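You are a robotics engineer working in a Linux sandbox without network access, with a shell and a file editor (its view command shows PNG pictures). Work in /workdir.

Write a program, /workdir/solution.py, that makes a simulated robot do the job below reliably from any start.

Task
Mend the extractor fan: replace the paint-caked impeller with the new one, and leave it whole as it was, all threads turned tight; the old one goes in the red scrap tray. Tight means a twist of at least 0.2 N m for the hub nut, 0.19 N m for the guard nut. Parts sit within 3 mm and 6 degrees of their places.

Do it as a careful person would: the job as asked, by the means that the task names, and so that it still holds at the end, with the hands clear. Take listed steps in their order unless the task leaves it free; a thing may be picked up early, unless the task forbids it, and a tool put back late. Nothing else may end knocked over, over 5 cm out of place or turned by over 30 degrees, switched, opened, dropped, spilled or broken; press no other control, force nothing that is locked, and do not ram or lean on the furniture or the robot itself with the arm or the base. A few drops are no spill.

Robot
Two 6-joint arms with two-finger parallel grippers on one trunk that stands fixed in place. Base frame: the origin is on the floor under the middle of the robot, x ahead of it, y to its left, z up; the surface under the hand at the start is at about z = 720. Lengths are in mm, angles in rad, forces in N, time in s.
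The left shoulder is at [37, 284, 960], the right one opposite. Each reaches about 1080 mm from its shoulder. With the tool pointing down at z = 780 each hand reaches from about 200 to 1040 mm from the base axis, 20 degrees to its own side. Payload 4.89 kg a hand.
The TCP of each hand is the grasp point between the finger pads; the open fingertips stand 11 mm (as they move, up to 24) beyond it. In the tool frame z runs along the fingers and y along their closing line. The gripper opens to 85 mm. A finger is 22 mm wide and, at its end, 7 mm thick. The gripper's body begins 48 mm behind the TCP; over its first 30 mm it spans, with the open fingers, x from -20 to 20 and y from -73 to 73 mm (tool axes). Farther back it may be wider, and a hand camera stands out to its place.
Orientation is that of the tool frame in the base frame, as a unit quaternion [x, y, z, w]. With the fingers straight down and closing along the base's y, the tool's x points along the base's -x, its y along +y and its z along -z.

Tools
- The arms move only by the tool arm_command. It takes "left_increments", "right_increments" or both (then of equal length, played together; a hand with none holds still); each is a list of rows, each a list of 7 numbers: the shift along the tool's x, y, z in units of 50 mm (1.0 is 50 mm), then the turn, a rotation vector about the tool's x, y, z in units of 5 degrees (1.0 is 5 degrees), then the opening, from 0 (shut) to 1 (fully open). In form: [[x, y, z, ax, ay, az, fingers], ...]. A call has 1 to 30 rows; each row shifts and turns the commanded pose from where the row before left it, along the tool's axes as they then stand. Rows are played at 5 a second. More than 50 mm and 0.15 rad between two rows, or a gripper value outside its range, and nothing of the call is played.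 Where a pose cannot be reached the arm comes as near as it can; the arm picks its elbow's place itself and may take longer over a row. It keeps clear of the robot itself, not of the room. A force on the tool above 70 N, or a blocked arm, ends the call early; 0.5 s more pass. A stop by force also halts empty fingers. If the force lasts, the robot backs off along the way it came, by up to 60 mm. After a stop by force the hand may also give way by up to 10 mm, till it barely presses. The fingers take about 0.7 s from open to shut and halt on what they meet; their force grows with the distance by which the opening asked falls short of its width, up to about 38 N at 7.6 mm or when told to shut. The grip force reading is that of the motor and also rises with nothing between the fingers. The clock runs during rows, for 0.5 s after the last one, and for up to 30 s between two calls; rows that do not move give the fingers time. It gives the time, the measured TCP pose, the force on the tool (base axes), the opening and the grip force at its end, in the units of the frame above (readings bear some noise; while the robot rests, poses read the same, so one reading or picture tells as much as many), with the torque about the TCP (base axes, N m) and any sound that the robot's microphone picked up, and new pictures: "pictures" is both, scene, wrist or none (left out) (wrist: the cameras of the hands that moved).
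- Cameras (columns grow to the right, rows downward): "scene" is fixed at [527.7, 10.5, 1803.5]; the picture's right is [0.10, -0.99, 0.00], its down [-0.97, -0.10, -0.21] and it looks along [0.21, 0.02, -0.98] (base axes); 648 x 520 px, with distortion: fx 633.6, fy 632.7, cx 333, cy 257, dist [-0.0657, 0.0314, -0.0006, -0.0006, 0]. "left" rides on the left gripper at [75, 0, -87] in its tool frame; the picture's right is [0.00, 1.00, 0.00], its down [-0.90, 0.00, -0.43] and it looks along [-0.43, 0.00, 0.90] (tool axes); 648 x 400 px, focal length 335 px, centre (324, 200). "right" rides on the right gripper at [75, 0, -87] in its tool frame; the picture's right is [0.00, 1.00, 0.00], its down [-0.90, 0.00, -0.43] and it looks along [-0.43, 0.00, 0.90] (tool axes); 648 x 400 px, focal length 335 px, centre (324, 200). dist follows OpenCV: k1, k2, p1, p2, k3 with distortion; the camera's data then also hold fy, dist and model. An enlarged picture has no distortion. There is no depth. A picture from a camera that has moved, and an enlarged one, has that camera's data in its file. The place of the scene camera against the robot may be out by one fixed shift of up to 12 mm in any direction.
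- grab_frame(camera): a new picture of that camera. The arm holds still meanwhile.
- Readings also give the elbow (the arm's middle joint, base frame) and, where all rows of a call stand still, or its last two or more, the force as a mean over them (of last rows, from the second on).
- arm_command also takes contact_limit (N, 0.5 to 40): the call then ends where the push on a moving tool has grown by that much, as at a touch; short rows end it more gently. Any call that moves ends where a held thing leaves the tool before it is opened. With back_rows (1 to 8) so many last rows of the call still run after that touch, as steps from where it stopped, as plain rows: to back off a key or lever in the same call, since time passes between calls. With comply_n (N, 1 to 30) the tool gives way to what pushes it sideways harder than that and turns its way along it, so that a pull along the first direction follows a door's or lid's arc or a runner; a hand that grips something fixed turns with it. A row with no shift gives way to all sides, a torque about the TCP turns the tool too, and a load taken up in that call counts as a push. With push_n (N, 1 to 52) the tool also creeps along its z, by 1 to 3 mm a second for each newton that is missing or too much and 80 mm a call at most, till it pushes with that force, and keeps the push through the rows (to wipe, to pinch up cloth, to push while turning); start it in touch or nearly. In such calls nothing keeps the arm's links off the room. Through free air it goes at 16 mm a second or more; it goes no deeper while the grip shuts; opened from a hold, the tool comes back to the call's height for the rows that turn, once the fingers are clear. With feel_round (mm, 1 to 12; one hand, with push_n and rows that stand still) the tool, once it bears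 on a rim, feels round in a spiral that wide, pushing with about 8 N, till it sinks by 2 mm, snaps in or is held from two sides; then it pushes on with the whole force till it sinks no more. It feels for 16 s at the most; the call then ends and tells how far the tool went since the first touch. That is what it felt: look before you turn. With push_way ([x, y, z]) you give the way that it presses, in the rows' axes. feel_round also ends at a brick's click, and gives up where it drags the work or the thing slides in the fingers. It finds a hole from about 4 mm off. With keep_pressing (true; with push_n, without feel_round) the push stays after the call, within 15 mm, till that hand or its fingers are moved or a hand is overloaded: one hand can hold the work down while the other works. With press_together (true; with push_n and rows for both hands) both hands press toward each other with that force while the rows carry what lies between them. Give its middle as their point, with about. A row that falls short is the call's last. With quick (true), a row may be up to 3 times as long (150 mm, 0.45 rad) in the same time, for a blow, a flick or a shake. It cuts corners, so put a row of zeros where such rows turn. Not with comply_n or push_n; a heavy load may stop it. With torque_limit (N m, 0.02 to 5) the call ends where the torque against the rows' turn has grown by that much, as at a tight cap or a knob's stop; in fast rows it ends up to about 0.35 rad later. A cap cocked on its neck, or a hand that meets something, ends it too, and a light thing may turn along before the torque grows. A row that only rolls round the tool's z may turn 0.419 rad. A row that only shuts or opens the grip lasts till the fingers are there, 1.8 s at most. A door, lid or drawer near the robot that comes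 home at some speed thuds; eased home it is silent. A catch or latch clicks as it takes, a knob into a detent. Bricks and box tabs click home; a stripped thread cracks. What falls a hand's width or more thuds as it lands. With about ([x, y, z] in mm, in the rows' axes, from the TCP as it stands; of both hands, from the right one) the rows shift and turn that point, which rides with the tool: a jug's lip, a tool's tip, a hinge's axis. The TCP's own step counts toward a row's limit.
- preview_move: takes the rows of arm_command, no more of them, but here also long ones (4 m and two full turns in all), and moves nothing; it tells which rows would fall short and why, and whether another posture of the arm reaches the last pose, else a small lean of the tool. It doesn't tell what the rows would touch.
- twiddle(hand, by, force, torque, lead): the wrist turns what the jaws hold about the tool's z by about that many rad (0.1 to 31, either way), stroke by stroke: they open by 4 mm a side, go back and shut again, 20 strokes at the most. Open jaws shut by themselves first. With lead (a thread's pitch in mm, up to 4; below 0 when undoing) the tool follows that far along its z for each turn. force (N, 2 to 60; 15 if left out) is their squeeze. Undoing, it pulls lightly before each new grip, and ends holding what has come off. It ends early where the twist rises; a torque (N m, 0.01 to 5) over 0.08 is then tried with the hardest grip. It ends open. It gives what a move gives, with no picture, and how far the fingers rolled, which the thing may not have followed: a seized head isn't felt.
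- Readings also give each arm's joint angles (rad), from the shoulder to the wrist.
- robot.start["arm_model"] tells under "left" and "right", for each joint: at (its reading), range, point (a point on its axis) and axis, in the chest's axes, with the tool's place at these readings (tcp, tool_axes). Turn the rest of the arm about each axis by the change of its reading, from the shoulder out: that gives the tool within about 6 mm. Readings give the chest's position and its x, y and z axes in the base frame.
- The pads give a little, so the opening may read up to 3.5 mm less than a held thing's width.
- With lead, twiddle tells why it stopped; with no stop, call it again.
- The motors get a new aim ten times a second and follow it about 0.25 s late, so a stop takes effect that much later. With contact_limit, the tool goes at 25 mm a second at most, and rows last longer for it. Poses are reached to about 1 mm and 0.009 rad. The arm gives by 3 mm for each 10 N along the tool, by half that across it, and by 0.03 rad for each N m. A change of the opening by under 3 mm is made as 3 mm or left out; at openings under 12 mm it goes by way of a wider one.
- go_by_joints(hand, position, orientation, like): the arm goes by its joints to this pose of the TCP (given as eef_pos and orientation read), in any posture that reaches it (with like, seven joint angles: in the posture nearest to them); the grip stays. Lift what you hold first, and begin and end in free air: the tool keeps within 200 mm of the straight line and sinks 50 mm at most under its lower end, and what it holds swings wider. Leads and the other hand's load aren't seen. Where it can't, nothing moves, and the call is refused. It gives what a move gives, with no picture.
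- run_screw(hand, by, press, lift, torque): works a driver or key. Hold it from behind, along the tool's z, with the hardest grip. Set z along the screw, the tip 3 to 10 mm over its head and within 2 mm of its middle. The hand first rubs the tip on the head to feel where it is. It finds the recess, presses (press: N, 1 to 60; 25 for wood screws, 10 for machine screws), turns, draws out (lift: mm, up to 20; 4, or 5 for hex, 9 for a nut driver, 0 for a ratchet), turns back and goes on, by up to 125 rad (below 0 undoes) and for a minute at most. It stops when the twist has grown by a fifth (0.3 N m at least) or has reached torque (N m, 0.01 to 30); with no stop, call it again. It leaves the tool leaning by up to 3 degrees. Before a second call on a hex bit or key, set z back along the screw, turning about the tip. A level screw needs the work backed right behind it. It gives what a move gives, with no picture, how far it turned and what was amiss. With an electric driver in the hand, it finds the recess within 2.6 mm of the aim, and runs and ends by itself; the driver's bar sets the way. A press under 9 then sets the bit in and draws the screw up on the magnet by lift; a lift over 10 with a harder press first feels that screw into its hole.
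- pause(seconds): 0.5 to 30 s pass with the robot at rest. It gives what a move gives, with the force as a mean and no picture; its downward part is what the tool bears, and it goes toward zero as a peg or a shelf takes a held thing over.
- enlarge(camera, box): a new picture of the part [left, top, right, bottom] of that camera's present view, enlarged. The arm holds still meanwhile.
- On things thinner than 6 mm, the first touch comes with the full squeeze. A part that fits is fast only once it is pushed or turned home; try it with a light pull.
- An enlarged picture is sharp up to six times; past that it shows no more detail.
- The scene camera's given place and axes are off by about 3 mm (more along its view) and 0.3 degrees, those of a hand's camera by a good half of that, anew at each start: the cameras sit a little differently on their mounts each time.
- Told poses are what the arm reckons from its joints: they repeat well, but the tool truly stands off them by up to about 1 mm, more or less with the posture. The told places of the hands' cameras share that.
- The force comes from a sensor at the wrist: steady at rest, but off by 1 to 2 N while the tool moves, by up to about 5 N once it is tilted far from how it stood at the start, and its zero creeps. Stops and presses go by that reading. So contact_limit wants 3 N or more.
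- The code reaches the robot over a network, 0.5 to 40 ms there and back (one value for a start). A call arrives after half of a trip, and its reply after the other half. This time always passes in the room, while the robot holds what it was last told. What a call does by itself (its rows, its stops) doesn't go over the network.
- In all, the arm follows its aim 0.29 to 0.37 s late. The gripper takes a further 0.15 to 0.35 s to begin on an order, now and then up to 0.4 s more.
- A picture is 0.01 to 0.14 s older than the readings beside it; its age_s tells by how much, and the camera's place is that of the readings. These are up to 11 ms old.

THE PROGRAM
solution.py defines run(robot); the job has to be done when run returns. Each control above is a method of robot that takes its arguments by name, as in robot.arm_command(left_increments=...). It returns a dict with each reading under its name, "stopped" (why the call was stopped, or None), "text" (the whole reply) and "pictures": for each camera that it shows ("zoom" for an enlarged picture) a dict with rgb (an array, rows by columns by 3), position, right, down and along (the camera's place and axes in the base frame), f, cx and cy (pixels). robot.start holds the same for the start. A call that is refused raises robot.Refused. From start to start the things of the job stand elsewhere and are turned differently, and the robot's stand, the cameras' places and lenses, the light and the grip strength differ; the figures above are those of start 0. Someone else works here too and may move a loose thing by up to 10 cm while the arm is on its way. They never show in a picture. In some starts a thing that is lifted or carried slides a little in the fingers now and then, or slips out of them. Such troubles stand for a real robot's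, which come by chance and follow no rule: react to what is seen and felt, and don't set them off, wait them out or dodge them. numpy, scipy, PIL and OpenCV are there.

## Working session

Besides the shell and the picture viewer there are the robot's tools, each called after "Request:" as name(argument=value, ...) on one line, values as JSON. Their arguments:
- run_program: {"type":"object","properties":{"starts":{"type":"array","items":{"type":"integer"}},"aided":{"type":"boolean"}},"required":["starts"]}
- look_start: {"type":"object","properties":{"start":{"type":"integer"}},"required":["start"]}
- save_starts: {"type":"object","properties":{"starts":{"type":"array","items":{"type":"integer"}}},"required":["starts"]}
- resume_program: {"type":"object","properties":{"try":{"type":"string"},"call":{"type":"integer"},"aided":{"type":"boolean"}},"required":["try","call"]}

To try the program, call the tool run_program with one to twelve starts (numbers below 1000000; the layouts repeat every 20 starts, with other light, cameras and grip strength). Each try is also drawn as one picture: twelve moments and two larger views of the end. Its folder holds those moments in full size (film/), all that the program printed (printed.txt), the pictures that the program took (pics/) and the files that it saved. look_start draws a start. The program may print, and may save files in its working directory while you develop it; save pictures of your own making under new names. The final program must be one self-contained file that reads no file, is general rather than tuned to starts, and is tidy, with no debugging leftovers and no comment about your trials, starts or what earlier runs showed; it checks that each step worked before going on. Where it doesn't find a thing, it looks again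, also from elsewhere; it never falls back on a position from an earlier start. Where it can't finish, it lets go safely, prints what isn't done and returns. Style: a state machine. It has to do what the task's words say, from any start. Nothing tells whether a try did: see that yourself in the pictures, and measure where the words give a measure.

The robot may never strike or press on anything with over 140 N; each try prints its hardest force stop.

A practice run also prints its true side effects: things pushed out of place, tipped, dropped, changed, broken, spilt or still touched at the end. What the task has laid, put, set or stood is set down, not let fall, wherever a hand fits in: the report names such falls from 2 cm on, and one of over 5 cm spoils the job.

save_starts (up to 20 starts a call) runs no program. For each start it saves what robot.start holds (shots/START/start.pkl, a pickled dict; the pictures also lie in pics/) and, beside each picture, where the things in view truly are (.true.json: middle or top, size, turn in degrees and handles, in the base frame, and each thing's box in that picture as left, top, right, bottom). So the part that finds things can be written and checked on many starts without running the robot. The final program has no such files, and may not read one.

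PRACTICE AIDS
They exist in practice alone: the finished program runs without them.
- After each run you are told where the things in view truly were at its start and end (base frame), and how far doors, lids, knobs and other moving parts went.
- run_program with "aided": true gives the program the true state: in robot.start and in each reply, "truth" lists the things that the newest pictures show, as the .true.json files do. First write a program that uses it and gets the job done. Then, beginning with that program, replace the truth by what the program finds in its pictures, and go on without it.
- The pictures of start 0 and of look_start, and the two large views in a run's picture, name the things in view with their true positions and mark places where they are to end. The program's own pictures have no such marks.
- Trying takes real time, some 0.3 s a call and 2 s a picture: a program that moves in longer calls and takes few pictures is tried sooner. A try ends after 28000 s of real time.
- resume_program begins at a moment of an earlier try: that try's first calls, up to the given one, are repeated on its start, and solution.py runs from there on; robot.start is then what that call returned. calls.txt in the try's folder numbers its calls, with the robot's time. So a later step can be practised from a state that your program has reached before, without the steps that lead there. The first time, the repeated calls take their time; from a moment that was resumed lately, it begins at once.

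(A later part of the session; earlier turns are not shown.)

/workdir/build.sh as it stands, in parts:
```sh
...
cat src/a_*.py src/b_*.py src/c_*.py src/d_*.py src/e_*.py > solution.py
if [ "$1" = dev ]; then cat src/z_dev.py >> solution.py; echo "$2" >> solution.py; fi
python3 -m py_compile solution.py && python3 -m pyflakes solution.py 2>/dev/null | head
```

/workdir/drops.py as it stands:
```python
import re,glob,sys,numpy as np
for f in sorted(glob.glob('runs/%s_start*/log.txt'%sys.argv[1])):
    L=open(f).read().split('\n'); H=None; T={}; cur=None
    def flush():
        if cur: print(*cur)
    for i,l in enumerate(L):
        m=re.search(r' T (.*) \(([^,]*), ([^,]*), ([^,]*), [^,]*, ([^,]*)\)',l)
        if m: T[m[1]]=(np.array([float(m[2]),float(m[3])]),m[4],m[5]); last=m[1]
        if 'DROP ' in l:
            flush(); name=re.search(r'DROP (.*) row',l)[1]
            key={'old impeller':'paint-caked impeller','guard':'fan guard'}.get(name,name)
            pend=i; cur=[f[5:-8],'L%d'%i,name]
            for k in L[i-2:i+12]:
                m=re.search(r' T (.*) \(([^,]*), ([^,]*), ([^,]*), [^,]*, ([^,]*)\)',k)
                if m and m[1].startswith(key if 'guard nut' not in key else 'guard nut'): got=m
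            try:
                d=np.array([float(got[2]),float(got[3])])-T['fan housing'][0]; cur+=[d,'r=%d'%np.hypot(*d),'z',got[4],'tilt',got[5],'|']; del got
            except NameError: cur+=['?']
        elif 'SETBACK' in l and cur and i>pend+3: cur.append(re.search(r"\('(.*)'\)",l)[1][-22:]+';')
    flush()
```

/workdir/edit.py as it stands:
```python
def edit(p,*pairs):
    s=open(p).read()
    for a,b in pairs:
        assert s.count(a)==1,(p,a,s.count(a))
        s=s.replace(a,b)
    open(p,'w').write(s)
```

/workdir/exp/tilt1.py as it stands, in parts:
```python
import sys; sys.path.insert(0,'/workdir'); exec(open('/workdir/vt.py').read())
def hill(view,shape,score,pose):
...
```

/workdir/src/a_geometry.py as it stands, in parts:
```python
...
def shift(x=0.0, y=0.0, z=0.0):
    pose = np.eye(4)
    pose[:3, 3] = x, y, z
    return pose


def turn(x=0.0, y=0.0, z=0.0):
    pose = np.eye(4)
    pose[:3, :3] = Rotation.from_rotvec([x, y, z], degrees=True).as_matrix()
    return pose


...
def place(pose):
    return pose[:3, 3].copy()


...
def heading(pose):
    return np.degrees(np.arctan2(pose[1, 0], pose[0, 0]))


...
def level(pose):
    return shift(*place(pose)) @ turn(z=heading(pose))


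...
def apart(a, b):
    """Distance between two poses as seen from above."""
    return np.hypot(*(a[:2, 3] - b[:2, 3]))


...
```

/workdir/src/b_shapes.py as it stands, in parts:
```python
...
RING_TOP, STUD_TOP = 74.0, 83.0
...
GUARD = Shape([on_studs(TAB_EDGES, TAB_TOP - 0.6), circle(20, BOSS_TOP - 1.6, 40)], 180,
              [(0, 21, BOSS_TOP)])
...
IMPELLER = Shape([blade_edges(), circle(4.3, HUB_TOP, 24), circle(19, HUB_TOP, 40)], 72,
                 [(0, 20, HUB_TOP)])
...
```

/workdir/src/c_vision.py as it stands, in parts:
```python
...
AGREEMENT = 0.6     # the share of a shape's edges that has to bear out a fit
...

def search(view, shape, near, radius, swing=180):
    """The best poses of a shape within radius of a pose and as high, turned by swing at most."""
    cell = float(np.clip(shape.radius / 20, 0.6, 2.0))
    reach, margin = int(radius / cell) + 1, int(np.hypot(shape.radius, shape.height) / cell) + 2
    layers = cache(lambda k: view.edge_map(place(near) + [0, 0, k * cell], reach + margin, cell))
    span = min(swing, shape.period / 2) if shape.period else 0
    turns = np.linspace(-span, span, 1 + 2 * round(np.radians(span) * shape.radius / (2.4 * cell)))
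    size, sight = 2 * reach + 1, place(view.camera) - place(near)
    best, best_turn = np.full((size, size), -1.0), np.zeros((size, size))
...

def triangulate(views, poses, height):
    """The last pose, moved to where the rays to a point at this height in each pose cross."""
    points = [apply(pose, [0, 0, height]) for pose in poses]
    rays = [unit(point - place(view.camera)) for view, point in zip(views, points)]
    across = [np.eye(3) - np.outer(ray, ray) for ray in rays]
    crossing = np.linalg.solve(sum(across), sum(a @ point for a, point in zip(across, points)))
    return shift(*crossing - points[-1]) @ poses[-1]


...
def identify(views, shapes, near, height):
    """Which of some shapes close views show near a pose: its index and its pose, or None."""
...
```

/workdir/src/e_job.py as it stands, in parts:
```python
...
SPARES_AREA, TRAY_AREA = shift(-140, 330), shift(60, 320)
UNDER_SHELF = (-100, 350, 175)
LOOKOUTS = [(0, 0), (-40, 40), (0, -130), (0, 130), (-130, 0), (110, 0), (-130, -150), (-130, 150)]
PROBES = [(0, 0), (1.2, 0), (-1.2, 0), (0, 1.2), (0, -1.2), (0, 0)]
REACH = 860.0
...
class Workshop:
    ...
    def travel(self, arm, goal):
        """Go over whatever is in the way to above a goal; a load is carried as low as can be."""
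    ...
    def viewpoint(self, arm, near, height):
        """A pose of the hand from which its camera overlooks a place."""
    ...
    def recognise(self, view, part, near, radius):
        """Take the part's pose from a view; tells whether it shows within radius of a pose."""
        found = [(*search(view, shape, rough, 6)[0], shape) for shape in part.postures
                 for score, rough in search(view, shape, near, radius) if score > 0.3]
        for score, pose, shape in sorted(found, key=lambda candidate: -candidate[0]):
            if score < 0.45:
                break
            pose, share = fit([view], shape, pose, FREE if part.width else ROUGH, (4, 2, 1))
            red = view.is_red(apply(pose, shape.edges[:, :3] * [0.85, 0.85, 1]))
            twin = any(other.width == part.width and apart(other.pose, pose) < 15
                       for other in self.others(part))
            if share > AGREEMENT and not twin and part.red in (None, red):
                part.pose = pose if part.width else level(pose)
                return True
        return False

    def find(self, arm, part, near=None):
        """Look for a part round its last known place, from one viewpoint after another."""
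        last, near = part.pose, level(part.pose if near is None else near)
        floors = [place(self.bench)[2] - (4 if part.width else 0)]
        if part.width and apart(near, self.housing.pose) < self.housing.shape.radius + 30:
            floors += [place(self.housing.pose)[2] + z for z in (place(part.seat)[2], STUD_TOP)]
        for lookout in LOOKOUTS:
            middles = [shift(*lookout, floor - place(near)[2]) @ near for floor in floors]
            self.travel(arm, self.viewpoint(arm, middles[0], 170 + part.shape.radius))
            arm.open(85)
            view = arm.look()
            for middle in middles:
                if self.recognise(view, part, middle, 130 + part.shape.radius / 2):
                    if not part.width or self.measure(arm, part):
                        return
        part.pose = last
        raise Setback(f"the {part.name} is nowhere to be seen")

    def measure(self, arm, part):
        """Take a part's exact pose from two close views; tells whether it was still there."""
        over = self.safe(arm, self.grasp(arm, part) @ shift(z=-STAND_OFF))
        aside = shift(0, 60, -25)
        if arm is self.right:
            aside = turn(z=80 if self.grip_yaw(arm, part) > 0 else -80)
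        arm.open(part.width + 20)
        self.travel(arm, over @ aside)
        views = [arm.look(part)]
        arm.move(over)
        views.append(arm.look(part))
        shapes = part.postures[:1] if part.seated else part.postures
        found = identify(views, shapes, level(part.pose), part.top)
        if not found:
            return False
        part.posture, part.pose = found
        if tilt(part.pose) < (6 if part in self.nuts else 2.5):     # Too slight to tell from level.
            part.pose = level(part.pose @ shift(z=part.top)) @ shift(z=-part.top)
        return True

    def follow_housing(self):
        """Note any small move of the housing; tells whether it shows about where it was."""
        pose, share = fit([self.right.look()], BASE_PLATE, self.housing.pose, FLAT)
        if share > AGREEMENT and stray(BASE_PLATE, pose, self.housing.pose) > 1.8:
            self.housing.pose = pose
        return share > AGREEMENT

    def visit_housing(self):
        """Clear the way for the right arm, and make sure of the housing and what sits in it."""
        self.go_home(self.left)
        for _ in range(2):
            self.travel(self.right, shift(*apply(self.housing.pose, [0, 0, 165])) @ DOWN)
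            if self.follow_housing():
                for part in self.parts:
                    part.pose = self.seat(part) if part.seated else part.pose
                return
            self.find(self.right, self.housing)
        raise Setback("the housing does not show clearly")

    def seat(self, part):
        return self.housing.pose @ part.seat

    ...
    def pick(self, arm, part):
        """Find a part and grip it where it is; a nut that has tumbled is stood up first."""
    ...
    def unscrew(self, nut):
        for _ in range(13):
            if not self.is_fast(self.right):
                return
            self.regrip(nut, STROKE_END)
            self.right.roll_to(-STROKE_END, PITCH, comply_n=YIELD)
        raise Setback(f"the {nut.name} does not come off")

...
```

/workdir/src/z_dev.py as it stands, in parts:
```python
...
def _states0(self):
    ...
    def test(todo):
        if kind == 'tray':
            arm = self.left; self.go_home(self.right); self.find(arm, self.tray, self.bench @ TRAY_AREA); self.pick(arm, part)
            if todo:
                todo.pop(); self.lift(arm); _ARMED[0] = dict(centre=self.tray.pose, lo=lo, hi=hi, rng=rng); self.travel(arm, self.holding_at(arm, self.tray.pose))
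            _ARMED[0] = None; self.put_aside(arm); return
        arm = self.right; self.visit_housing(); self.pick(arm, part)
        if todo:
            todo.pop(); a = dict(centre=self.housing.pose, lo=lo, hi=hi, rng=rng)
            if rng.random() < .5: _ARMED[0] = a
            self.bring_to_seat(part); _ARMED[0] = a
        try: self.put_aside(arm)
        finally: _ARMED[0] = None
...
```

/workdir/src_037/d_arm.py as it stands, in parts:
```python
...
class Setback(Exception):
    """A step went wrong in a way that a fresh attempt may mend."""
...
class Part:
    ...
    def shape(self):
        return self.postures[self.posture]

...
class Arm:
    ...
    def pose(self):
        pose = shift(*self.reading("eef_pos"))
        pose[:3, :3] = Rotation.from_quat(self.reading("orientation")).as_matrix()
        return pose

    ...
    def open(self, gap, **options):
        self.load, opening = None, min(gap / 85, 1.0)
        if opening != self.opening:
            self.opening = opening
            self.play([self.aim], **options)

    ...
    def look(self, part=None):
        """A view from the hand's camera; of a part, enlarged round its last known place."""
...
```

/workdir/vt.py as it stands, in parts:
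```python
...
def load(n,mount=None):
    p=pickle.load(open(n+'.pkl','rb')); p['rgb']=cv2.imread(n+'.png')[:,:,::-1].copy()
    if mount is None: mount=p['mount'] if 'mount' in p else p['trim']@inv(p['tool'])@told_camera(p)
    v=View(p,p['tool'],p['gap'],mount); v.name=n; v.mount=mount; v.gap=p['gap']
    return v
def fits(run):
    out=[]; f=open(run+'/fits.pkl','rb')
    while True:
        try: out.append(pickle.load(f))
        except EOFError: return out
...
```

```bash
cd /workdir && python3 - <<'E'
from edit import edit
edit('src/e_job.py',
("""UNDER_SHELF = (-100, 350, 175)
""","""UNDER_SHELF = (-100, 350, 175)
BACKDROP = 190.0    # What shows farther behind the fan is a picture on the leaflet.
"""),
("""            if share > AGREEMENT and not twin and part.red in (None, red):
""","""            printed = place(pose)[0] > place(self.bench)[0] + BACKDROP
            if share > AGREEMENT and not twin and not printed and part.red in (None, red):
"""),
("""    def find(self, arm, part, near=None):
        \"\"\"Look for a part round its last known place, from one viewpoint after another.\"\"\"
        last, near = part.pose, level(part.pose if near is None else near)
        floors = [place(self.bench)[2] - (4 if part.width else 0)]
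        if part.width and apart(near, self.housing.pose) < self.housing.shape.radius + 30:
            floors += [place(self.housing.pose)[2] + z for z in (place(part.seat)[2], STUD_TOP)]
        for lookout in LOOKOUTS:
            middles = [shift(*lookout, floor - place(near)[2]) @ near for floor in floors]
            self.travel(arm, self.viewpoint(arm, middles[0], 170 + part.shape.radius))
            arm.open(85)
            view = arm.look()
            for middle in middles:
                if self.recognise(view, part, middle, 130 + part.shape.radius / 2):
""","""    def rests(self, part, spot):
        \"\"\"How a part may lie near a spot: on the bench, on the housing, or leaning against it.\"\"\"
        poses = [shift(z=-4 if part.width else 0)]
        if part.width and apart(spot, self.housing.pose) < 200:
            poses += [shift(z=place(part.seat)[2]), shift(z=STUD_TOP)]
            if part in (self.old, self.new):
                poses += [shift(z=lean) @ turn(z=way) @ turn(y=lean)
                          for lean in (42, 22) for way in (180, 150, 210)]
        return [spot @ pose for pose in poses]

    def find(self, arm, part, near=None):
        \"\"\"Look for a part round its last known place, from one viewpoint after another.\"\"\"
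        last = part.pose
        middle = shift(*place(last if near is None else near)[:2], place(self.bench)[2])
        for lookout in LOOKOUTS:
            spot = middle @ shift(*lookout)
            self.travel(arm, self.viewpoint(arm, spot, 170 + part.shape.radius))
            arm.open(85)
            view = arm.look()
            for rest in self.rests(part, spot):
                if self.recognise(view, part, rest, 130 + part.shape.radius / 2):
"""),
("""        found = identify(views, shapes, level(part.pose), part.top)
""","""        near = level(part.pose) if part in self.nuts else part.pose
        found = identify(views, shapes, near, part.top)
"""),
("""            if self.follow_housing():
                for part in self.parts:
                    part.pose = self.seat(part) if part.seated else part.pose
                return
            self.find(self.right, self.housing)
        raise Setback("the housing does not show clearly")
""","""            if self.follow_housing():
                break
            self.find(self.right, self.housing)
            self.housing.pose[2, 3] = place(self.bench)[2]
        for part in self.parts:
            part.pose = self.seat(part) if part.seated else part.pose
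"""))
edit('src/z_dev.py',("        arm = self.right; self.visit_housing(); self.pick(arm, part)\n","        arm = self.right; self.visit_housing(); self.pick(arm, part)\n        if part in self.nuts: self.unscrew(part)\n"))
E
grep -n "WORK_AREA" src/*.py
```

```text
src/e_job.py:6:WORK_AREA = shift(820, -120, 728) @ turn(z=-90)
src/e_job.py:44:        self.bench = shift(*place(WORK_AREA))
src/e_job.py:435:        self.find(arm, housing, WORK_AREA)
```

```bash
cd /workdir && python3 - <<'E'
from edit import edit
edit('src/e_job.py',
("""        return [spot @ pose for pose in poses]
""","""        return [shift(*place(spot)) @ pose @ turn(z=heading(spot)) for pose in poses]
"""),
("""        last = part.pose
        middle = shift(*place(last if near is None else near)[:2], place(self.bench)[2])
        for lookout in LOOKOUTS:
            spot = middle @ shift(*lookout)
""","""        last, near = part.pose, level(part.pose if near is None else near)
        for lookout in LOOKOUTS:
            spot = shift(*lookout, place(self.bench)[2] - place(near)[2]) @ near
"""))
E
cat > exp/regress.py <<'E'
# old search against new search on logged identify calls
import sys,random; sys.path.insert(0,'/workdir'); exec(open('/workdir/vt.py').read())
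new=search; s=open('/workdir/src_037/c_vision.py').read(); exec(s[s.index('def search('):s.index('def triangulate(')]); old=search
import collections; D=collections.defaultdict(list); t=[0,0]
for run in sorted(glob.glob('runs/03[78]_*'))[::2]:
    for f in fits(run):
        if f['who'].startswith('identify') and f['share']>.7:
            shape=eval(f['shape']); vs=[load(run+'/v/%03d'%n) for n in f['views']]; near=shift(2,-3)@level(f['pose'])
            r=[]
            for i,S in enumerate((old,new)):
                t0=time.time(); c=[S(v,shape,near,12)[0] for v in vs]; t[i]+=time.time()-t0; r+=[np.mean([x[0] for x in c]),np.mean([apart(x[1],f['pose']) for x in c])]
            if r[0]>.55: D[f['shape']].append(r)
for k,v in D.items(): v=np.array(v); print(k,len(v),'min',v.min(0),'mean',v.mean(0),'max',v.max(0))
print(t)
E
python3 exp/regress.py; ./build.sh dev "DROPTEST = [('tray', 6), ('second', 8), ('tray', 6), ('old', 6), ('guard', 6), ('old', 6)]; ATTEMPTS = 4"
```

```text
IMPELLER 87 min [0.65 1.   0.65 1.  ] mean [0.78 1.33 0.78 1.35] max [0.91 4.12 0.91 4.12]
GUARD_NUT[0] 77 min [0.65 0.2  0.64 0.2 ] mean [0.77 0.5  0.77 0.45] max [0.85 1.37 0.85 1.11]
GUARD 36 min [0.61 1.   0.61 1.  ] mean [0.74 1.   0.74 1.03] max [0.92 1.   0.91 1.62]
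HUB_NUT[0] 38 min [0.82 0.43 0.82 0.43] mean [0.87 0.72 0.87 0.76] max [0.9  1.27 0.9  1.3 ]
[15.088379859924316, 17.15226697921753]
```

Request:
run_program(starts=[33,34,35,36,37,38,39,40,41,42,44,45], aided=true)

```text
start 33: the program ran to its end; ended at 829 s after 495 calls; force stops 0; side effects: none; picture: runs/040_start33/film.png
truly, at the start (base frame, mm): new impeller middle [689.0, 272.0, 740.0], turned -13.0 degrees; fan guard middle [825.0, -145.0, 811.0], turned -90.0 degrees; hub nut middle [825.0, -145.0, 788.0], turned -90.0 degrees; guard nut middle [825.0, -59.0, 813.0], turned -90.0 degrees; guard nut middle [825.0, -231.0, 813.0], turned -90.0 degrees; paint-caked impeller middle [825.0, -148.0, 768.0], turned -90.0 degrees; fan scrap top [903.0, 201.0, 732.0], turned -90.0 degrees; fan housing middle [825.0, -145.0, 770.0], turned -90.0 degrees; extractor fan board middle [825.0, -145.0, 724.0], turned -90.0 degrees
truly, at the end (base frame, mm): new impeller middle [689.0, 272.0, 740.0], turned -13.0 degrees; fan guard middle [826.0, -435.0, 737.0], turned -90.0 degrees; hub nut middle [555.0, -255.0, 728.0], turned 135.0 degrees; guard nut middle [555.0, -384.0, 728.0], turned 135.0 degrees; guard nut middle [554.0, -515.0, 728.0], turned 135.0 degrees; paint-caked impeller middle [805.0, -149.0, 794.0], turned -104.0 degrees; fan scrap top [903.0, 201.0, 732.0], turned -90.0 degrees
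While trying to drop test 0: the old impeller slipped out of the fingers.
While trying to drop test 1: the old impeller slipped out of the fingers.
While trying to drop test 1: the old impeller is nowhere to be seen.
While trying to drop test 1: the old impeller is nowhere to be seen.
While trying to drop test 1: the old impeller is nowhere to be seen.
Not done: drop test 1, drop test 2, drop test 3, drop test 4, drop test 5.

start 34: the program ran to its end; ended at 943 s after 645 calls; force stops 0; side effects: none; picture: runs/040_start34/film.png
truly, at the start (base frame, mm): new impeller middle [646.0, 202.0, 738.0], turned -51.0 degrees; fan guard middle [825.0, -95.0, 811.0], turned -90.0 degrees; hub nut middle [825.0, -95.0, 788.0], turned -90.0 degrees; guard nut middle [825.0, -9.0, 813.0], turned -90.0 degrees; guard nut middle [825.0, -181.0, 813.0], turned -90.0 degrees; paint-caked impeller middle [825.0, -98.0, 768.0], turned -90.0 degrees; fan scrap top [903.0, 251.0, 732.0], turned -90.0 degrees; fan housing middle [825.0, -95.0, 770.0], turned -90.0 degrees; extractor fan board middle [825.0, -95.0, 724.0], turned -90.0 degrees; red scrap tray middle [903.0, 251.0, 743.0], turned -90.0 degrees
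truly, at the end (base frame, mm): new impeller middle [646.0, 202.0, 738.0], turned -51.0 degrees; fan guard middle [802.0, -221.0, 784.0], turned -70.0 degrees; hub nut middle [825.0, -95.0, 788.0], turned -90.0 degrees; guard nut middle [554.0, -334.0, 728.0], turned 112.0 degrees; guard nut middle [555.0, -465.0, 728.0], turned 135.0 degrees; paint-caked impeller middle [825.0, -98.0, 768.0], turned -90.0 degrees; fan scrap top [903.0, 251.0, 732.0], turned -90.0 degrees
While trying to drop test 0: the guard slipped out of the fingers.
While trying to drop test 1: the guard slipped out of the fingers.
While trying to drop test 2: the guard slipped out of the fingers.
While trying to drop test 3: the guard slipped out of the fingers.
While trying to drop test 4: the guard slipped out of the fingers.
While trying to drop test 5: the guard slipped out of the fingers.
While trying to drop test 5: the guard is nowhere to be seen.
While trying to drop test 5: the guard is nowhere to be seen.
While trying to drop test 5: the guard is nowhere to be seen.
Not done: drop test 5.

start 35: the program ran to its end; ended at 919 s after 542 calls; force stops 0; side effects: fan caked was dropped, not set down; picture: runs/040_start35/film.png
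truly, at the start (base frame, mm): new impeller middle [702.0, 300.0, 740.0], turned -99.0 degrees; fan guard middle [825.0, -95.0, 811.0], turned -90.0 degrees; hub nut middle [825.0, -95.0, 788.0], turned -90.0 degrees; guard nut middle [825.0, -9.0, 813.0], turned -90.0 degrees; guard nut middle [825.0, -181.0, 813.0], turned -90.0 degrees; paint-caked impeller middle [825.0, -98.0, 768.0], turned -90.0 degrees; fan scrap top [903.0, 251.0, 732.0], turned -90.0 degrees; red scrap tray middle [903.0, 251.0, 743.0], turned -90.0 degrees; fan housing middle [825.0, -95.0, 770.0], turned -90.0 degrees; extractor fan board middle [825.0, -95.0, 724.0], turned -90.0 degrees
truly, at the end (base frame, mm): new impeller middle [702.0, 300.0, 740.0], turned -99.0 degrees; fan guard middle [826.0, -385.0, 737.0], turned -89.0 degrees; hub nut middle [555.0, -204.0, 728.0], turned 135.0 degrees; guard nut middle [554.0, -334.0, 728.0], turned 135.0 degrees; guard nut middle [555.0, -464.0, 728.0], turned 136.0 degrees; paint-caked impeller middle [615.0, -59.0, 732.0], turned -71.0 degrees; fan scrap top [903.0, 251.0, 732.0], turned -90.0 degrees
While trying to drop test 0: the old impeller slipped out of the fingers.
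While trying to drop test 0: the old impeller is nowhere to be seen.
While trying to drop test 0: the old impeller is nowhere to be seen.
While trying to drop test 0: the old impeller is nowhere to be seen.
Not done: drop test 0, drop test 1, drop test 2, drop test 3, drop test 4, drop test 5.

start 36: the program ran to its end; ended at 973 s after 638 calls; force stops 0; side effects: none; picture: runs/040_start36/film.png
truly, at the start (base frame, mm): new impeller middle [722.0, 247.0, 740.0], turned -17.0 degrees; fan guard middle [825.0, -145.0, 811.0], turned -90.0 degrees; hub nut middle [825.0, -145.0, 788.0], turned -90.0 degrees; guard nut middle [825.0, -59.0, 813.0], turned -90.0 degrees; guard nut middle [825.0, -231.0, 813.0], turned -90.0 degrees; paint-caked impeller middle [825.0, -148.0, 768.0], turned -90.0 degrees; fan scrap top [903.0, 201.0, 732.0], turned -90.0 degrees
truly, at the end (base frame, mm): new impeller middle [722.0, 247.0, 740.0], turned -17.0 degrees; fan guard middle [826.0, -435.0, 737.0], turned -89.0 degrees; hub nut middle [555.0, -256.0, 728.0], turned 136.0 degrees; guard nut middle [555.0, -385.0, 728.0], turned 134.0 degrees; guard nut middle [554.0, -514.0, 728.0], turned 135.0 degrees; paint-caked impeller middle [565.0, -88.0, 732.0], turned -89.0 degrees; fan scrap top [903.0, 201.0, 732.0], turned -90.0 degrees
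While trying to drop test 0: the old impeller slipped out of the fingers.
While trying to drop test 1: the old impeller slipped out of the fingers.
While trying to drop test 2: the old impeller slipped out of the fingers.
While trying to drop test 3: the old impeller slipped out of the fingers.
While trying to drop test 4: the old impeller slipped out of the fingers.
While trying to drop test 5: the old impeller slipped out of the fingers.
The fan is mended.

start 37: the program ran to its end; ended at 1211 s after 777 calls; force stops 0; side effects: none; picture: runs/040_start37/film.png
truly, at the start (base frame, mm): new impeller middle [695.0, 90.0, 740.0], turned 159.0 degrees; fan guard middle [825.0, -195.0, 811.0], turned -90.0 degrees; hub nut middle [825.0, -195.0, 788.0], turned -90.0 degrees; guard nut middle [825.0, -109.0, 813.0], turned -90.0 degrees; guard nut middle [825.0, -281.0, 813.0], turned -90.0 degrees; paint-caked impeller middle [825.0, -198.0, 768.0], turned -90.0 degrees; fan scrap top [903.0, 151.0, 732.0], turned -90.0 degrees; fan housing middle [825.0, -195.0, 770.0], turned -90.0 degrees; extractor fan board middle [825.0, -195.0, 724.0], turned -90.0 degrees
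truly, at the end (base frame, mm): new impeller middle [695.0, 90.0, 740.0], turned 159.0 degrees; fan guard middle [825.0, -195.0, 811.0], turned -90.0 degrees; hub nut middle [825.0, -195.0, 788.0], turned -90.0 degrees; guard nut middle [554.0, -434.0, 728.0], turned 111.0 degrees; guard nut middle [556.0, -566.0, 728.0], turned 9.0 degrees; paint-caked impeller middle [825.0, -198.0, 768.0], turned -90.0 degrees; fan scrap top [903.0, 151.0, 732.0], turned -90.0 degrees
While trying to drop test 0: the second guard nut slipped out of the fingers.
While trying to drop test 1: the second guard nut slipped out of the fingers.
While trying to drop test 1: the fingers did not get round the second guard nut.
While trying to drop test 1: the second guard nut slipped out of the fingers.
While trying to drop test 2: the second guard nut slipped out of the fingers.
While trying to drop test 3: the second guard nut slipped out of the fingers.
While trying to drop test 4: the second guard nut slipped out of the fingers.
While trying to drop test 5: the second guard nut slipped out of the fingers.
While trying to drop test 6: the second guard nut slipped out of the fingers.
While trying to drop test 7: the second guard nut slipped out of the fingers.
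The fan is mended.

start 38: the program ran to its end; ended at 956 s after 640 calls; force stops 0; side effects: none; picture: runs/040_start38/film.png
truly, at the start (base frame, mm): new impeller middle [601.0, 230.0, 738.0], turned 93.0 degrees; fan guard middle [775.0, -145.0, 811.0], turned -90.0 degrees; hub nut middle [775.0, -145.0, 788.0], turned -90.0 degrees; guard nut middle [775.0, -59.0, 813.0], turned -90.0 degrees; guard nut middle [775.0, -231.0, 813.0], turned -90.0 degrees; paint-caked impeller middle [775.0, -148.0, 768.0], turned -90.0 degrees; fan scrap top [853.0, 201.0, 732.0], turned -90.0 degrees; fan housing middle [775.0, -145.0, 770.0], turned -90.0 degrees; extractor fan board middle [775.0, -145.0, 724.0], turned -90.0 degrees; red scrap tray middle [853.0, 201.0, 743.0], turned -90.0 degrees
truly, at the end (base frame, mm): new impeller middle [601.0, 230.0, 738.0], turned 93.0 degrees; fan guard middle [776.0, -435.0, 737.0], turned -90.0 degrees; hub nut middle [506.0, -256.0, 728.0], turned 136.0 degrees; guard nut middle [504.0, -386.0, 728.0], turned 136.0 degrees; guard nut middle [506.0, -515.0, 728.0], turned 136.0 degrees; paint-caked impeller middle [517.0, -87.0, 732.0], turned -73.0 degrees; fan scrap top [835.0, 152.0, 732.0], turned -82.0 degrees; red scrap tray middle [835.0, 152.0, 743.0], turned -82.0 degrees
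While trying to drop test 0: the old impeller slipped out of the fingers.
While trying to drop test 1: the old impeller slipped out of the fingers.
While trying to drop test 2: the old impeller slipped out of the fingers.
While trying to drop test 3: the old impeller slipped out of the fingers.
While trying to drop test 4: the old impeller slipped out of the fingers.
While trying to drop test 5: the old impeller slipped out of the fingers.
The fan is mended.

start 39: the program ran to its end; ended at 996 s after 607 calls; force stops 0; side effects: none; picture: runs/040_start39/film.png
truly, at the start (base frame, mm): new impeller middle [672.0, 168.0, 740.0], turned 104.0 degrees; fan guard middle [775.0, -145.0, 811.0], turned -90.0 degrees; hub nut middle [775.0, -145.0, 788.0], turned -90.0 degrees; guard nut middle [775.0, -59.0, 813.0], turned -90.0 degrees; guard nut middle [775.0, -231.0, 813.0], turned -90.0 degrees; paint-caked impeller middle [775.0, -148.0, 768.0], turned -90.0 degrees; fan scrap top [853.0, 201.0, 732.0], turned -90.0 degrees; fan housing middle [775.0, -145.0, 770.0], turned -90.0 degrees; extractor fan board middle [775.0, -145.0, 724.0], turned -90.0 degrees; red scrap tray middle [853.0, 201.0, 743.0], turned -90.0 degrees
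truly, at the end (base frame, mm): new impeller middle [672.0, 168.0, 740.0], turned 104.0 degrees; fan guard middle [777.0, -435.0, 737.0], turned -90.0 degrees; hub nut middle [506.0, -256.0, 728.0], turned 135.0 degrees; guard nut middle [505.0, -385.0, 728.0], turned 134.0 degrees; guard nut middle [506.0, -516.0, 728.0], turned 134.0 degrees; paint-caked impeller middle [763.0, -130.0, 783.0], turned -120.0 degrees; fan scrap top [853.0, 201.0, 732.0], turned -90.0 degrees; red scrap tray middle [853.0, 201.0, 743.0], turned -90.0 degrees
While trying to drop test 0: the old impeller slipped out of the fingers.
While trying to drop test 1: the old impeller slipped out of the fingers.
While trying to drop test 2: the old impeller slipped out of the fingers.
While trying to drop test 3: the old impeller slipped out of the fingers.
While trying to drop test 3: the fingers did not get round the old impeller.
While trying to drop test 3: the old impeller is nowhere to be seen.
While trying to drop test 3: the old impeller is nowhere to be seen.
Not done: drop test 3, drop test 4, drop test 5.

start 40: the program ran to its end; ended at 764 s after 486 calls; force stops 0; side effects: none; picture: runs/040_start40/film.png
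truly, at the start (base frame, mm): new impeller middle [703.0, 179.0, 740.0], turned 105.0 degrees; fan guard middle [825.0, -95.0, 811.0], turned -90.0 degrees; hub nut middle [825.0, -95.0, 788.0], turned -90.0 degrees; guard nut middle [825.0, -9.0, 813.0], turned -90.0 degrees; guard nut middle [825.0, -181.0, 813.0], turned -90.0 degrees; paint-caked impeller middle [825.0, -98.0, 768.0], turned -90.0 degrees; fan scrap top [903.0, 251.0, 732.0], turned -90.0 degrees; fan housing middle [825.0, -95.0, 770.0], turned -90.0 degrees; extractor fan board middle [825.0, -95.0, 724.0], turned -90.0 degrees; red scrap tray middle [903.0, 251.0, 743.0], turned -90.0 degrees
truly, at the end (base frame, mm): new impeller middle [703.0, 179.0, 740.0], turned 105.0 degrees; fan guard middle [824.0, -262.0, 778.0], turned -91.0 degrees; hub nut middle [825.0, -95.0, 788.0], turned -90.0 degrees; guard nut middle [554.0, -335.0, 728.0], turned 134.0 degrees; guard nut middle [554.0, -464.0, 728.0], turned 135.0 degrees; paint-caked impeller middle [825.0, -98.0, 768.0], turned -90.0 degrees; fan scrap top [903.0, 251.0, 732.0], turned -90.0 degrees
While trying to drop test 0: the guard slipped out of the fingers.
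While trying to drop test 1: the guard slipped out of the fingers.
While trying to drop test 2: the guard slipped out of the fingers.
While trying to drop test 2: the guard is nowhere to be seen.
While trying to drop test 2: the guard is nowhere to be seen.
While trying to drop test 2: the guard is nowhere to be seen.
Not done: drop test 2, drop test 3, drop test 4, drop test 5.

start 41: the program ran to its end; ended at 736 s after 439 calls; force stops 0; side effects: none; picture: runs/040_start41/film.png
truly, at the start (base frame, mm): new impeller middle [708.0, 250.0, 740.0], turned -173.0 degrees; fan guard middle [825.0, -45.0, 811.0], turned -90.0 degrees; hub nut middle [825.0, -45.0, 788.0], turned -90.0 degrees; guard nut middle [825.0, 41.0, 813.0], turned -90.0 degrees; guard nut middle [825.0, -131.0, 813.0], turned -90.0 degrees; paint-caked impeller middle [825.0, -48.0, 768.0], turned -90.0 degrees; fan scrap top [903.0, 301.0, 732.0], turned -90.0 degrees; fan housing middle [825.0, -45.0, 770.0], turned -90.0 degrees; extractor fan board middle [825.0, -45.0, 724.0], turned -90.0 degrees; red scrap tray middle [903.0, 301.0, 743.0], turned -90.0 degrees
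truly, at the end (base frame, mm): new impeller middle [708.0, 250.0, 740.0], turned -173.0 degrees; fan guard middle [824.0, -334.0, 737.0], turned -90.0 degrees; guard nut middle [553.0, -283.0, 728.0], turned 136.0 degrees; guard nut middle [554.0, -414.0, 728.0], turned 135.0 degrees; paint-caked impeller middle [792.0, -42.0, 805.0], turned -99.0 degrees; fan scrap top [903.0, 301.0, 732.0], turned -90.0 degrees
While trying to drop test 0: the old impeller slipped out of the fingers.
While trying to drop test 0: the right arm fell short of its goal.
While trying to drop test 0: the right arm fell short of its goal.
While trying to drop test 0: the right arm fell short of its goal.
Not done: drop test 0, drop test 1, drop test 2, drop test 3, drop test 4, drop test 5.

start 42: the program ran to its end; ended at 743 s after 493 calls; force stops 0; side effects: none; picture: runs/040_start42/film.png
truly, at the start (base frame, mm): new impeller middle [699.0, 166.0, 740.0], turned -53.0 degrees; fan guard middle [825.0, -95.0, 811.0], turned -90.0 degrees; hub nut middle [825.0, -95.0, 788.0], turned -90.0 degrees; guard nut middle [825.0, -9.0, 813.0], turned -90.0 degrees; guard nut middle [825.0, -181.0, 813.0], turned -90.0 degrees; paint-caked impeller middle [825.0, -98.0, 768.0], turned -90.0 degrees; fan scrap top [903.0, 251.0, 732.0], turned -90.0 degrees; red scrap tray middle [903.0, 251.0, 743.0], turned -90.0 degrees; fan housing middle [825.0, -95.0, 770.0], turned -90.0 degrees; extractor fan board middle [825.0, -95.0, 724.0], turned -90.0 degrees
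truly, at the end (base frame, mm): new impeller middle [699.0, 166.0, 740.0], turned -53.0 degrees; fan guard middle [826.0, -385.0, 737.0], turned -90.0 degrees; hub nut middle [554.0, -204.0, 728.0], turned 135.0 degrees; guard nut middle [555.0, -335.0, 728.0], turned 135.0 degrees; guard nut middle [554.0, -464.0, 728.0], turned 136.0 degrees; paint-caked impeller middle [845.0, 197.0, 763.0], turned -78.0 degrees; fan scrap top [903.0, 251.0, 732.0], turned -90.0 degrees
While trying to drop test 0: the old impeller slipped out of the fingers.
While trying to drop test 1: the old impeller slipped out of the fingers.
While trying to drop test 1: the old impeller is nowhere to be seen.
While trying to drop test 1: the old impeller is nowhere to be seen.
While trying to drop test 1: the old impeller is nowhere to be seen.
Not done: drop test 1, drop test 2, drop test 3, drop test 4, drop test 5.

start 44: the program ran to its end; ended at 981 s after 638 calls; force stops 0; side effects: none; picture: runs/040_start44/film.png
truly, at the start (base frame, mm): new impeller middle [632.0, 289.0, 740.0], turned -125.0 degrees; fan guard middle [775.0, -145.0, 811.0], turned -90.0 degrees; hub nut middle [775.0, -145.0, 788.0], turned -90.0 degrees; guard nut middle [775.0, -59.0, 813.0], turned -90.0 degrees; guard nut middle [775.0, -231.0, 813.0], turned -90.0 degrees; paint-caked impeller middle [775.0, -148.0, 768.0], turned -90.0 degrees; fan scrap top [853.0, 201.0, 732.0], turned -90.0 degrees; fan housing middle [775.0, -145.0, 770.0], turned -90.0 degrees; extractor fan board middle [775.0, -145.0, 724.0], turned -90.0 degrees
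truly, at the end (base frame, mm): new impeller middle [632.0, 289.0, 740.0], turned -125.0 degrees; fan guard middle [775.0, -435.0, 737.0], turned -90.0 degrees; hub nut middle [505.0, -255.0, 728.0], turned 122.0 degrees; guard nut middle [504.0, -384.0, 728.0], turned 135.0 degrees; guard nut middle [505.0, -515.0, 728.0], turned 135.0 degrees; paint-caked impeller middle [517.0, -88.0, 732.0], turned -78.0 degrees; fan scrap top [853.0, 201.0, 732.0], turned -90.0 degrees; red scrap tray middle [853.0, 201.0, 743.0], turned -90.0 degrees
While trying to drop test 0: the old impeller slipped out of the fingers.
While trying to drop test 1: the old impeller slipped out of the fingers.
While trying to drop test 2: the old impeller slipped out of the fingers.
While trying to drop test 3: the old impeller slipped out of the fingers.
While trying to drop test 4: the old impeller slipped out of the fingers.
While trying to drop test 5: the old impeller slipped out of the fingers.
The fan is mended.

start 45: the program ran to its end; ended at 811 s after 492 calls; force stops 0; side effects: none; picture: runs/040_start45/film.png
truly, at the start (base frame, mm): new impeller middle [630.0, 143.0, 740.0], turned 158.0 degrees; fan guard middle [775.0, -145.0, 811.0], turned -90.0 degrees; hub nut middle [775.0, -145.0, 788.0], turned -90.0 degrees; guard nut middle [775.0, -59.0, 813.0], turned -90.0 degrees; guard nut middle [775.0, -231.0, 813.0], turned -90.0 degrees; paint-caked impeller middle [775.0, -148.0, 768.0], turned -90.0 degrees; fan scrap top [853.0, 201.0, 732.0], turned -90.0 degrees; fan housing middle [775.0, -145.0, 770.0], turned -90.0 degrees; extractor fan board middle [775.0, -145.0, 724.0], turned -90.0 degrees; red scrap tray middle [853.0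, 201.0, 743.0], turned -90.0 degrees
truly, at the end (base frame, mm): new impeller middle [630.0, 143.0, 740.0], turned 158.0 degrees; fan guard middle [775.0, -435.0, 737.0], turned -90.0 degrees; hub nut middle [504.0, -254.0, 728.0], turned 137.0 degrees; guard nut middle [504.0, -385.0, 728.0], turned 134.0 degrees; guard nut middle [505.0, -514.0, 728.0], turned 135.0 degrees; paint-caked impeller middle [755.0, -148.0, 795.0], turned -102.0 degrees; fan scrap top [853.0, 201.0, 732.0], turned -90.0 degrees; red scrap tray middle [853.0, 201.0, 743.0], turned -90.0 degrees
While trying to drop test 0: the old impeller slipped out of the fingers.
While trying to drop test 1: the old impeller slipped out of the fingers.
While trying to drop test 1: the old impeller is nowhere to be seen.
While trying to drop test 1: the old impeller is nowhere to be seen.
While trying to drop test 1: the old impeller is nowhere to be seen.
Not done: drop test 1, drop test 2, drop test 3, drop test 4, drop test 5.
```

```bash
cd /workdir && python3 drops.py 040 | cut -c1-150; grep -B2 "SETBACK.*fell short" runs/040_start41/log.txt | cut -c1-200 | head -3; python3 - <<'E'
import cv2, numpy as np,glob,re
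ims=[]
for s in (33,34,35,39,40,41,42,45):
    L=open('runs/040_start%d/log.txt'%s).readlines(); l=max(i for i,x in enumerate(L) if 'DROP ' in x)
    t=''.join(L[l:]); ns=re.findall(r'search (?:IMPELLER|GUARD) v (\d+) near \[[^\]]* 72\d\.\d+ *\]',t); n=int(ns[0])
    ims.append(cv2.resize(cv2.imread('runs/040_start%d/v/%03d.png'%(s,n)),(648,400))); print(s,n,l)
cv2.imwrite('/tmp/m.png',np.vstack([np.hstack(ims[i:i+2]) for i in (0,2,4,6)]))
E
```

```text
040_start33 L381 old impeller [-133.   26.] r=135 z 740.0 tilt 1 |
040_start33 L440 old impeller [-20.  -4.] r=20 z 794.0 tilt 23 |  is nowhere to be seen;  is nowhere to be seen;  is nowhere to be seen;
040_start34 L270 guard [   1. -242.] r=242 z 737.0 tilt 0 |
040_start34 L326 guard [  0. -86.] r=86 z 820.0 tilt 0 |
040_start34 L394 guard [ 1. -1.] r=1 z 816.0 tilt 3 |
040_start34 L470 guard [  1. -29.] r=29 z 814.0 tilt 7 |
040_start34 L538 guard [0. 0.] r=0 z 811.0 tilt 0 |
040_start34 L604 guard [ -23. -126.] r=128 z 784.0 tilt 42 |  is nowhere to be seen;  is nowhere to be seen;  is nowhere to be seen;
040_start35 L374 old impeller [-210.   36.] r=213 z 732.0 tilt 180 |  is nowhere to be seen;  is nowhere to be seen;  is nowhere to be seen;
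040_start36 L383 old impeller [-42. 245.] r=248 z 751.0 tilt 18 |
040_start36 L451 old impeller [-64. 220.] r=229 z 740.0 tilt 0 |
040_start36 L517 old impeller [-45. 238.] r=242 z 740.0 tilt 0 |
040_start36 L585 old impeller [-50. 236.] r=241 z 740.0 tilt 0 |
040_start36 L651 old impeller [-43. 239.] r=242 z 740.0 tilt 0 |
040_start36 L717 old impeller [ 41. 306.] r=308 z 758.0 tilt 16 |
040_start37 L275 second guard nut [  0. -86.] r=86 z 819.0 tilt 0 |
040_start37 L376 second guard nut [ -37. -127.] r=132 z 736.0 tilt 0 | d the second guard nut; ped out of the fingers;
040_start37 L584 second guard nut [  0. -86.] r=86 z 819.0 tilt 0 |
040_start37 L686 second guard nut [ -45. -135.] r=142 z 736.0 tilt 0 |
040_start37 L782 second guard nut [  0. -86.] r=86 z 819.0 tilt 0 |
040_start37 L884 second guard nut [ -60. -149.] r=160 z 736.0 tilt 0 |
040_start37 L978 second guard nut [ -37. -124.] r=129 z 736.0 tilt 0 |
040_start37 L1075 second guard nut [  0. -86.] r=86 z 819.0 tilt 0 |
040_start38 L384 old impeller [-46. 232.] r=236 z 740.0 tilt 0 |
040_start38 L449 old impeller [-46. 238.] r=242 z 740.0 tilt 0 |
040_start38 L515 old impeller [-53. 229.] r=235 z 740.0 tilt 0 |
040_start38 L581 old impeller [-68. 218.] r=228 z 740.0 tilt 0 |
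040_start38 L646 old impeller [-40. 243.] r=246 z 740.0 tilt 0 |
040_start38 L712 old impeller [ 22. 285.] r=285 z 763.0 tilt 17 |
040_start39 L382 old impeller [ 0. -3.] r=3 z 768.0 tilt 0 |
040_start39 L436 old impeller [-127.  -13.] r=127 z 741.0 tilt 2 |
040_start39 L490 old impeller [-96.  21.] r=98 z 780.0 tilt 51 |
040_start39 L574 old impeller [-19.   2.] r=19 z 786.0 tilt 52 | round the old impeller;  is nowhere to be seen;  is nowhere to be seen;
040_start40 L274 guard [1. 0.] r=1 z 811.0 tilt 0 |
040_start40 L337 guard [ -2. -62.] r=62 z 817.0 tilt 9 |
040_start40 L397 guard [  -1. -167.] r=167 z 778.0 tilt 25 |  is nowhere to be seen;  is nowhere to be seen;  is nowhere to be seen;
040_start41 L379 old impeller [-33.   3.] r=33 z 805.0 tilt 25 | fell short of its goal; fell short of its goal; fell short of its goal;
040_start42 L378 old impeller [-79. 207.] r=221 z 747.0 tilt 13 |
040_start42 L446 old impeller [ 20. 292.] r=292 z 763.0 tilt 23 |  is nowhere to be seen;  is nowhere to be seen;  is nowhere to be seen;
040_start44 L384 old impeller [  6. 280.] r=280 z 770.0 tilt 7 |
040_start44 L450 old impeller [-87. 203.] r=220 z 740.0 tilt 0 |
040_start44 L515 old impeller [  9. 283.] r=283 z 770.0 tilt 2 |
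040_start44 L582 old impeller [-57. 229.] r=235 z 740.0 tilt 0 |
040_start44 L648 old impeller [-26. 255.] r=256 z 753.0 tilt 21 |
040_start44 L713 old impeller [-54. 232.] r=238 z 740.0 tilt 0 |
040_start45 L433 old impeller [-20.  -3.] r=20 z 795.0 tilt 19 |  is nowhere to be seen;  is nowhere to be seen;  is nowhere to be seen;
  #366 r _play_drop<travel          t=613.7 n12 [483.  112.7 958. ] e [ -0.5 -22.5  -1.7] [-0.3  0.   0.1] F [1.5, -9.0, 0.5] Tz 0.0 gap 85.0 j6 40 
  #367 r _play_drop<travel          t=614.7 n3 [482.9 112.8 958.2] e [ -0.6 -22.4  -1.5] [-0.1  0.   0.1] F [1.4, -8.6, 0.8] Tz 0.0 gap 85.0 j6 40 
!! SETBACK drop test 0 : Setback('the right arm fell short of its goal')
33 60 440
34 110 604
35 45 374
39 89 574
40 65 397
41 47 379
42 58 446
45 60 433
```

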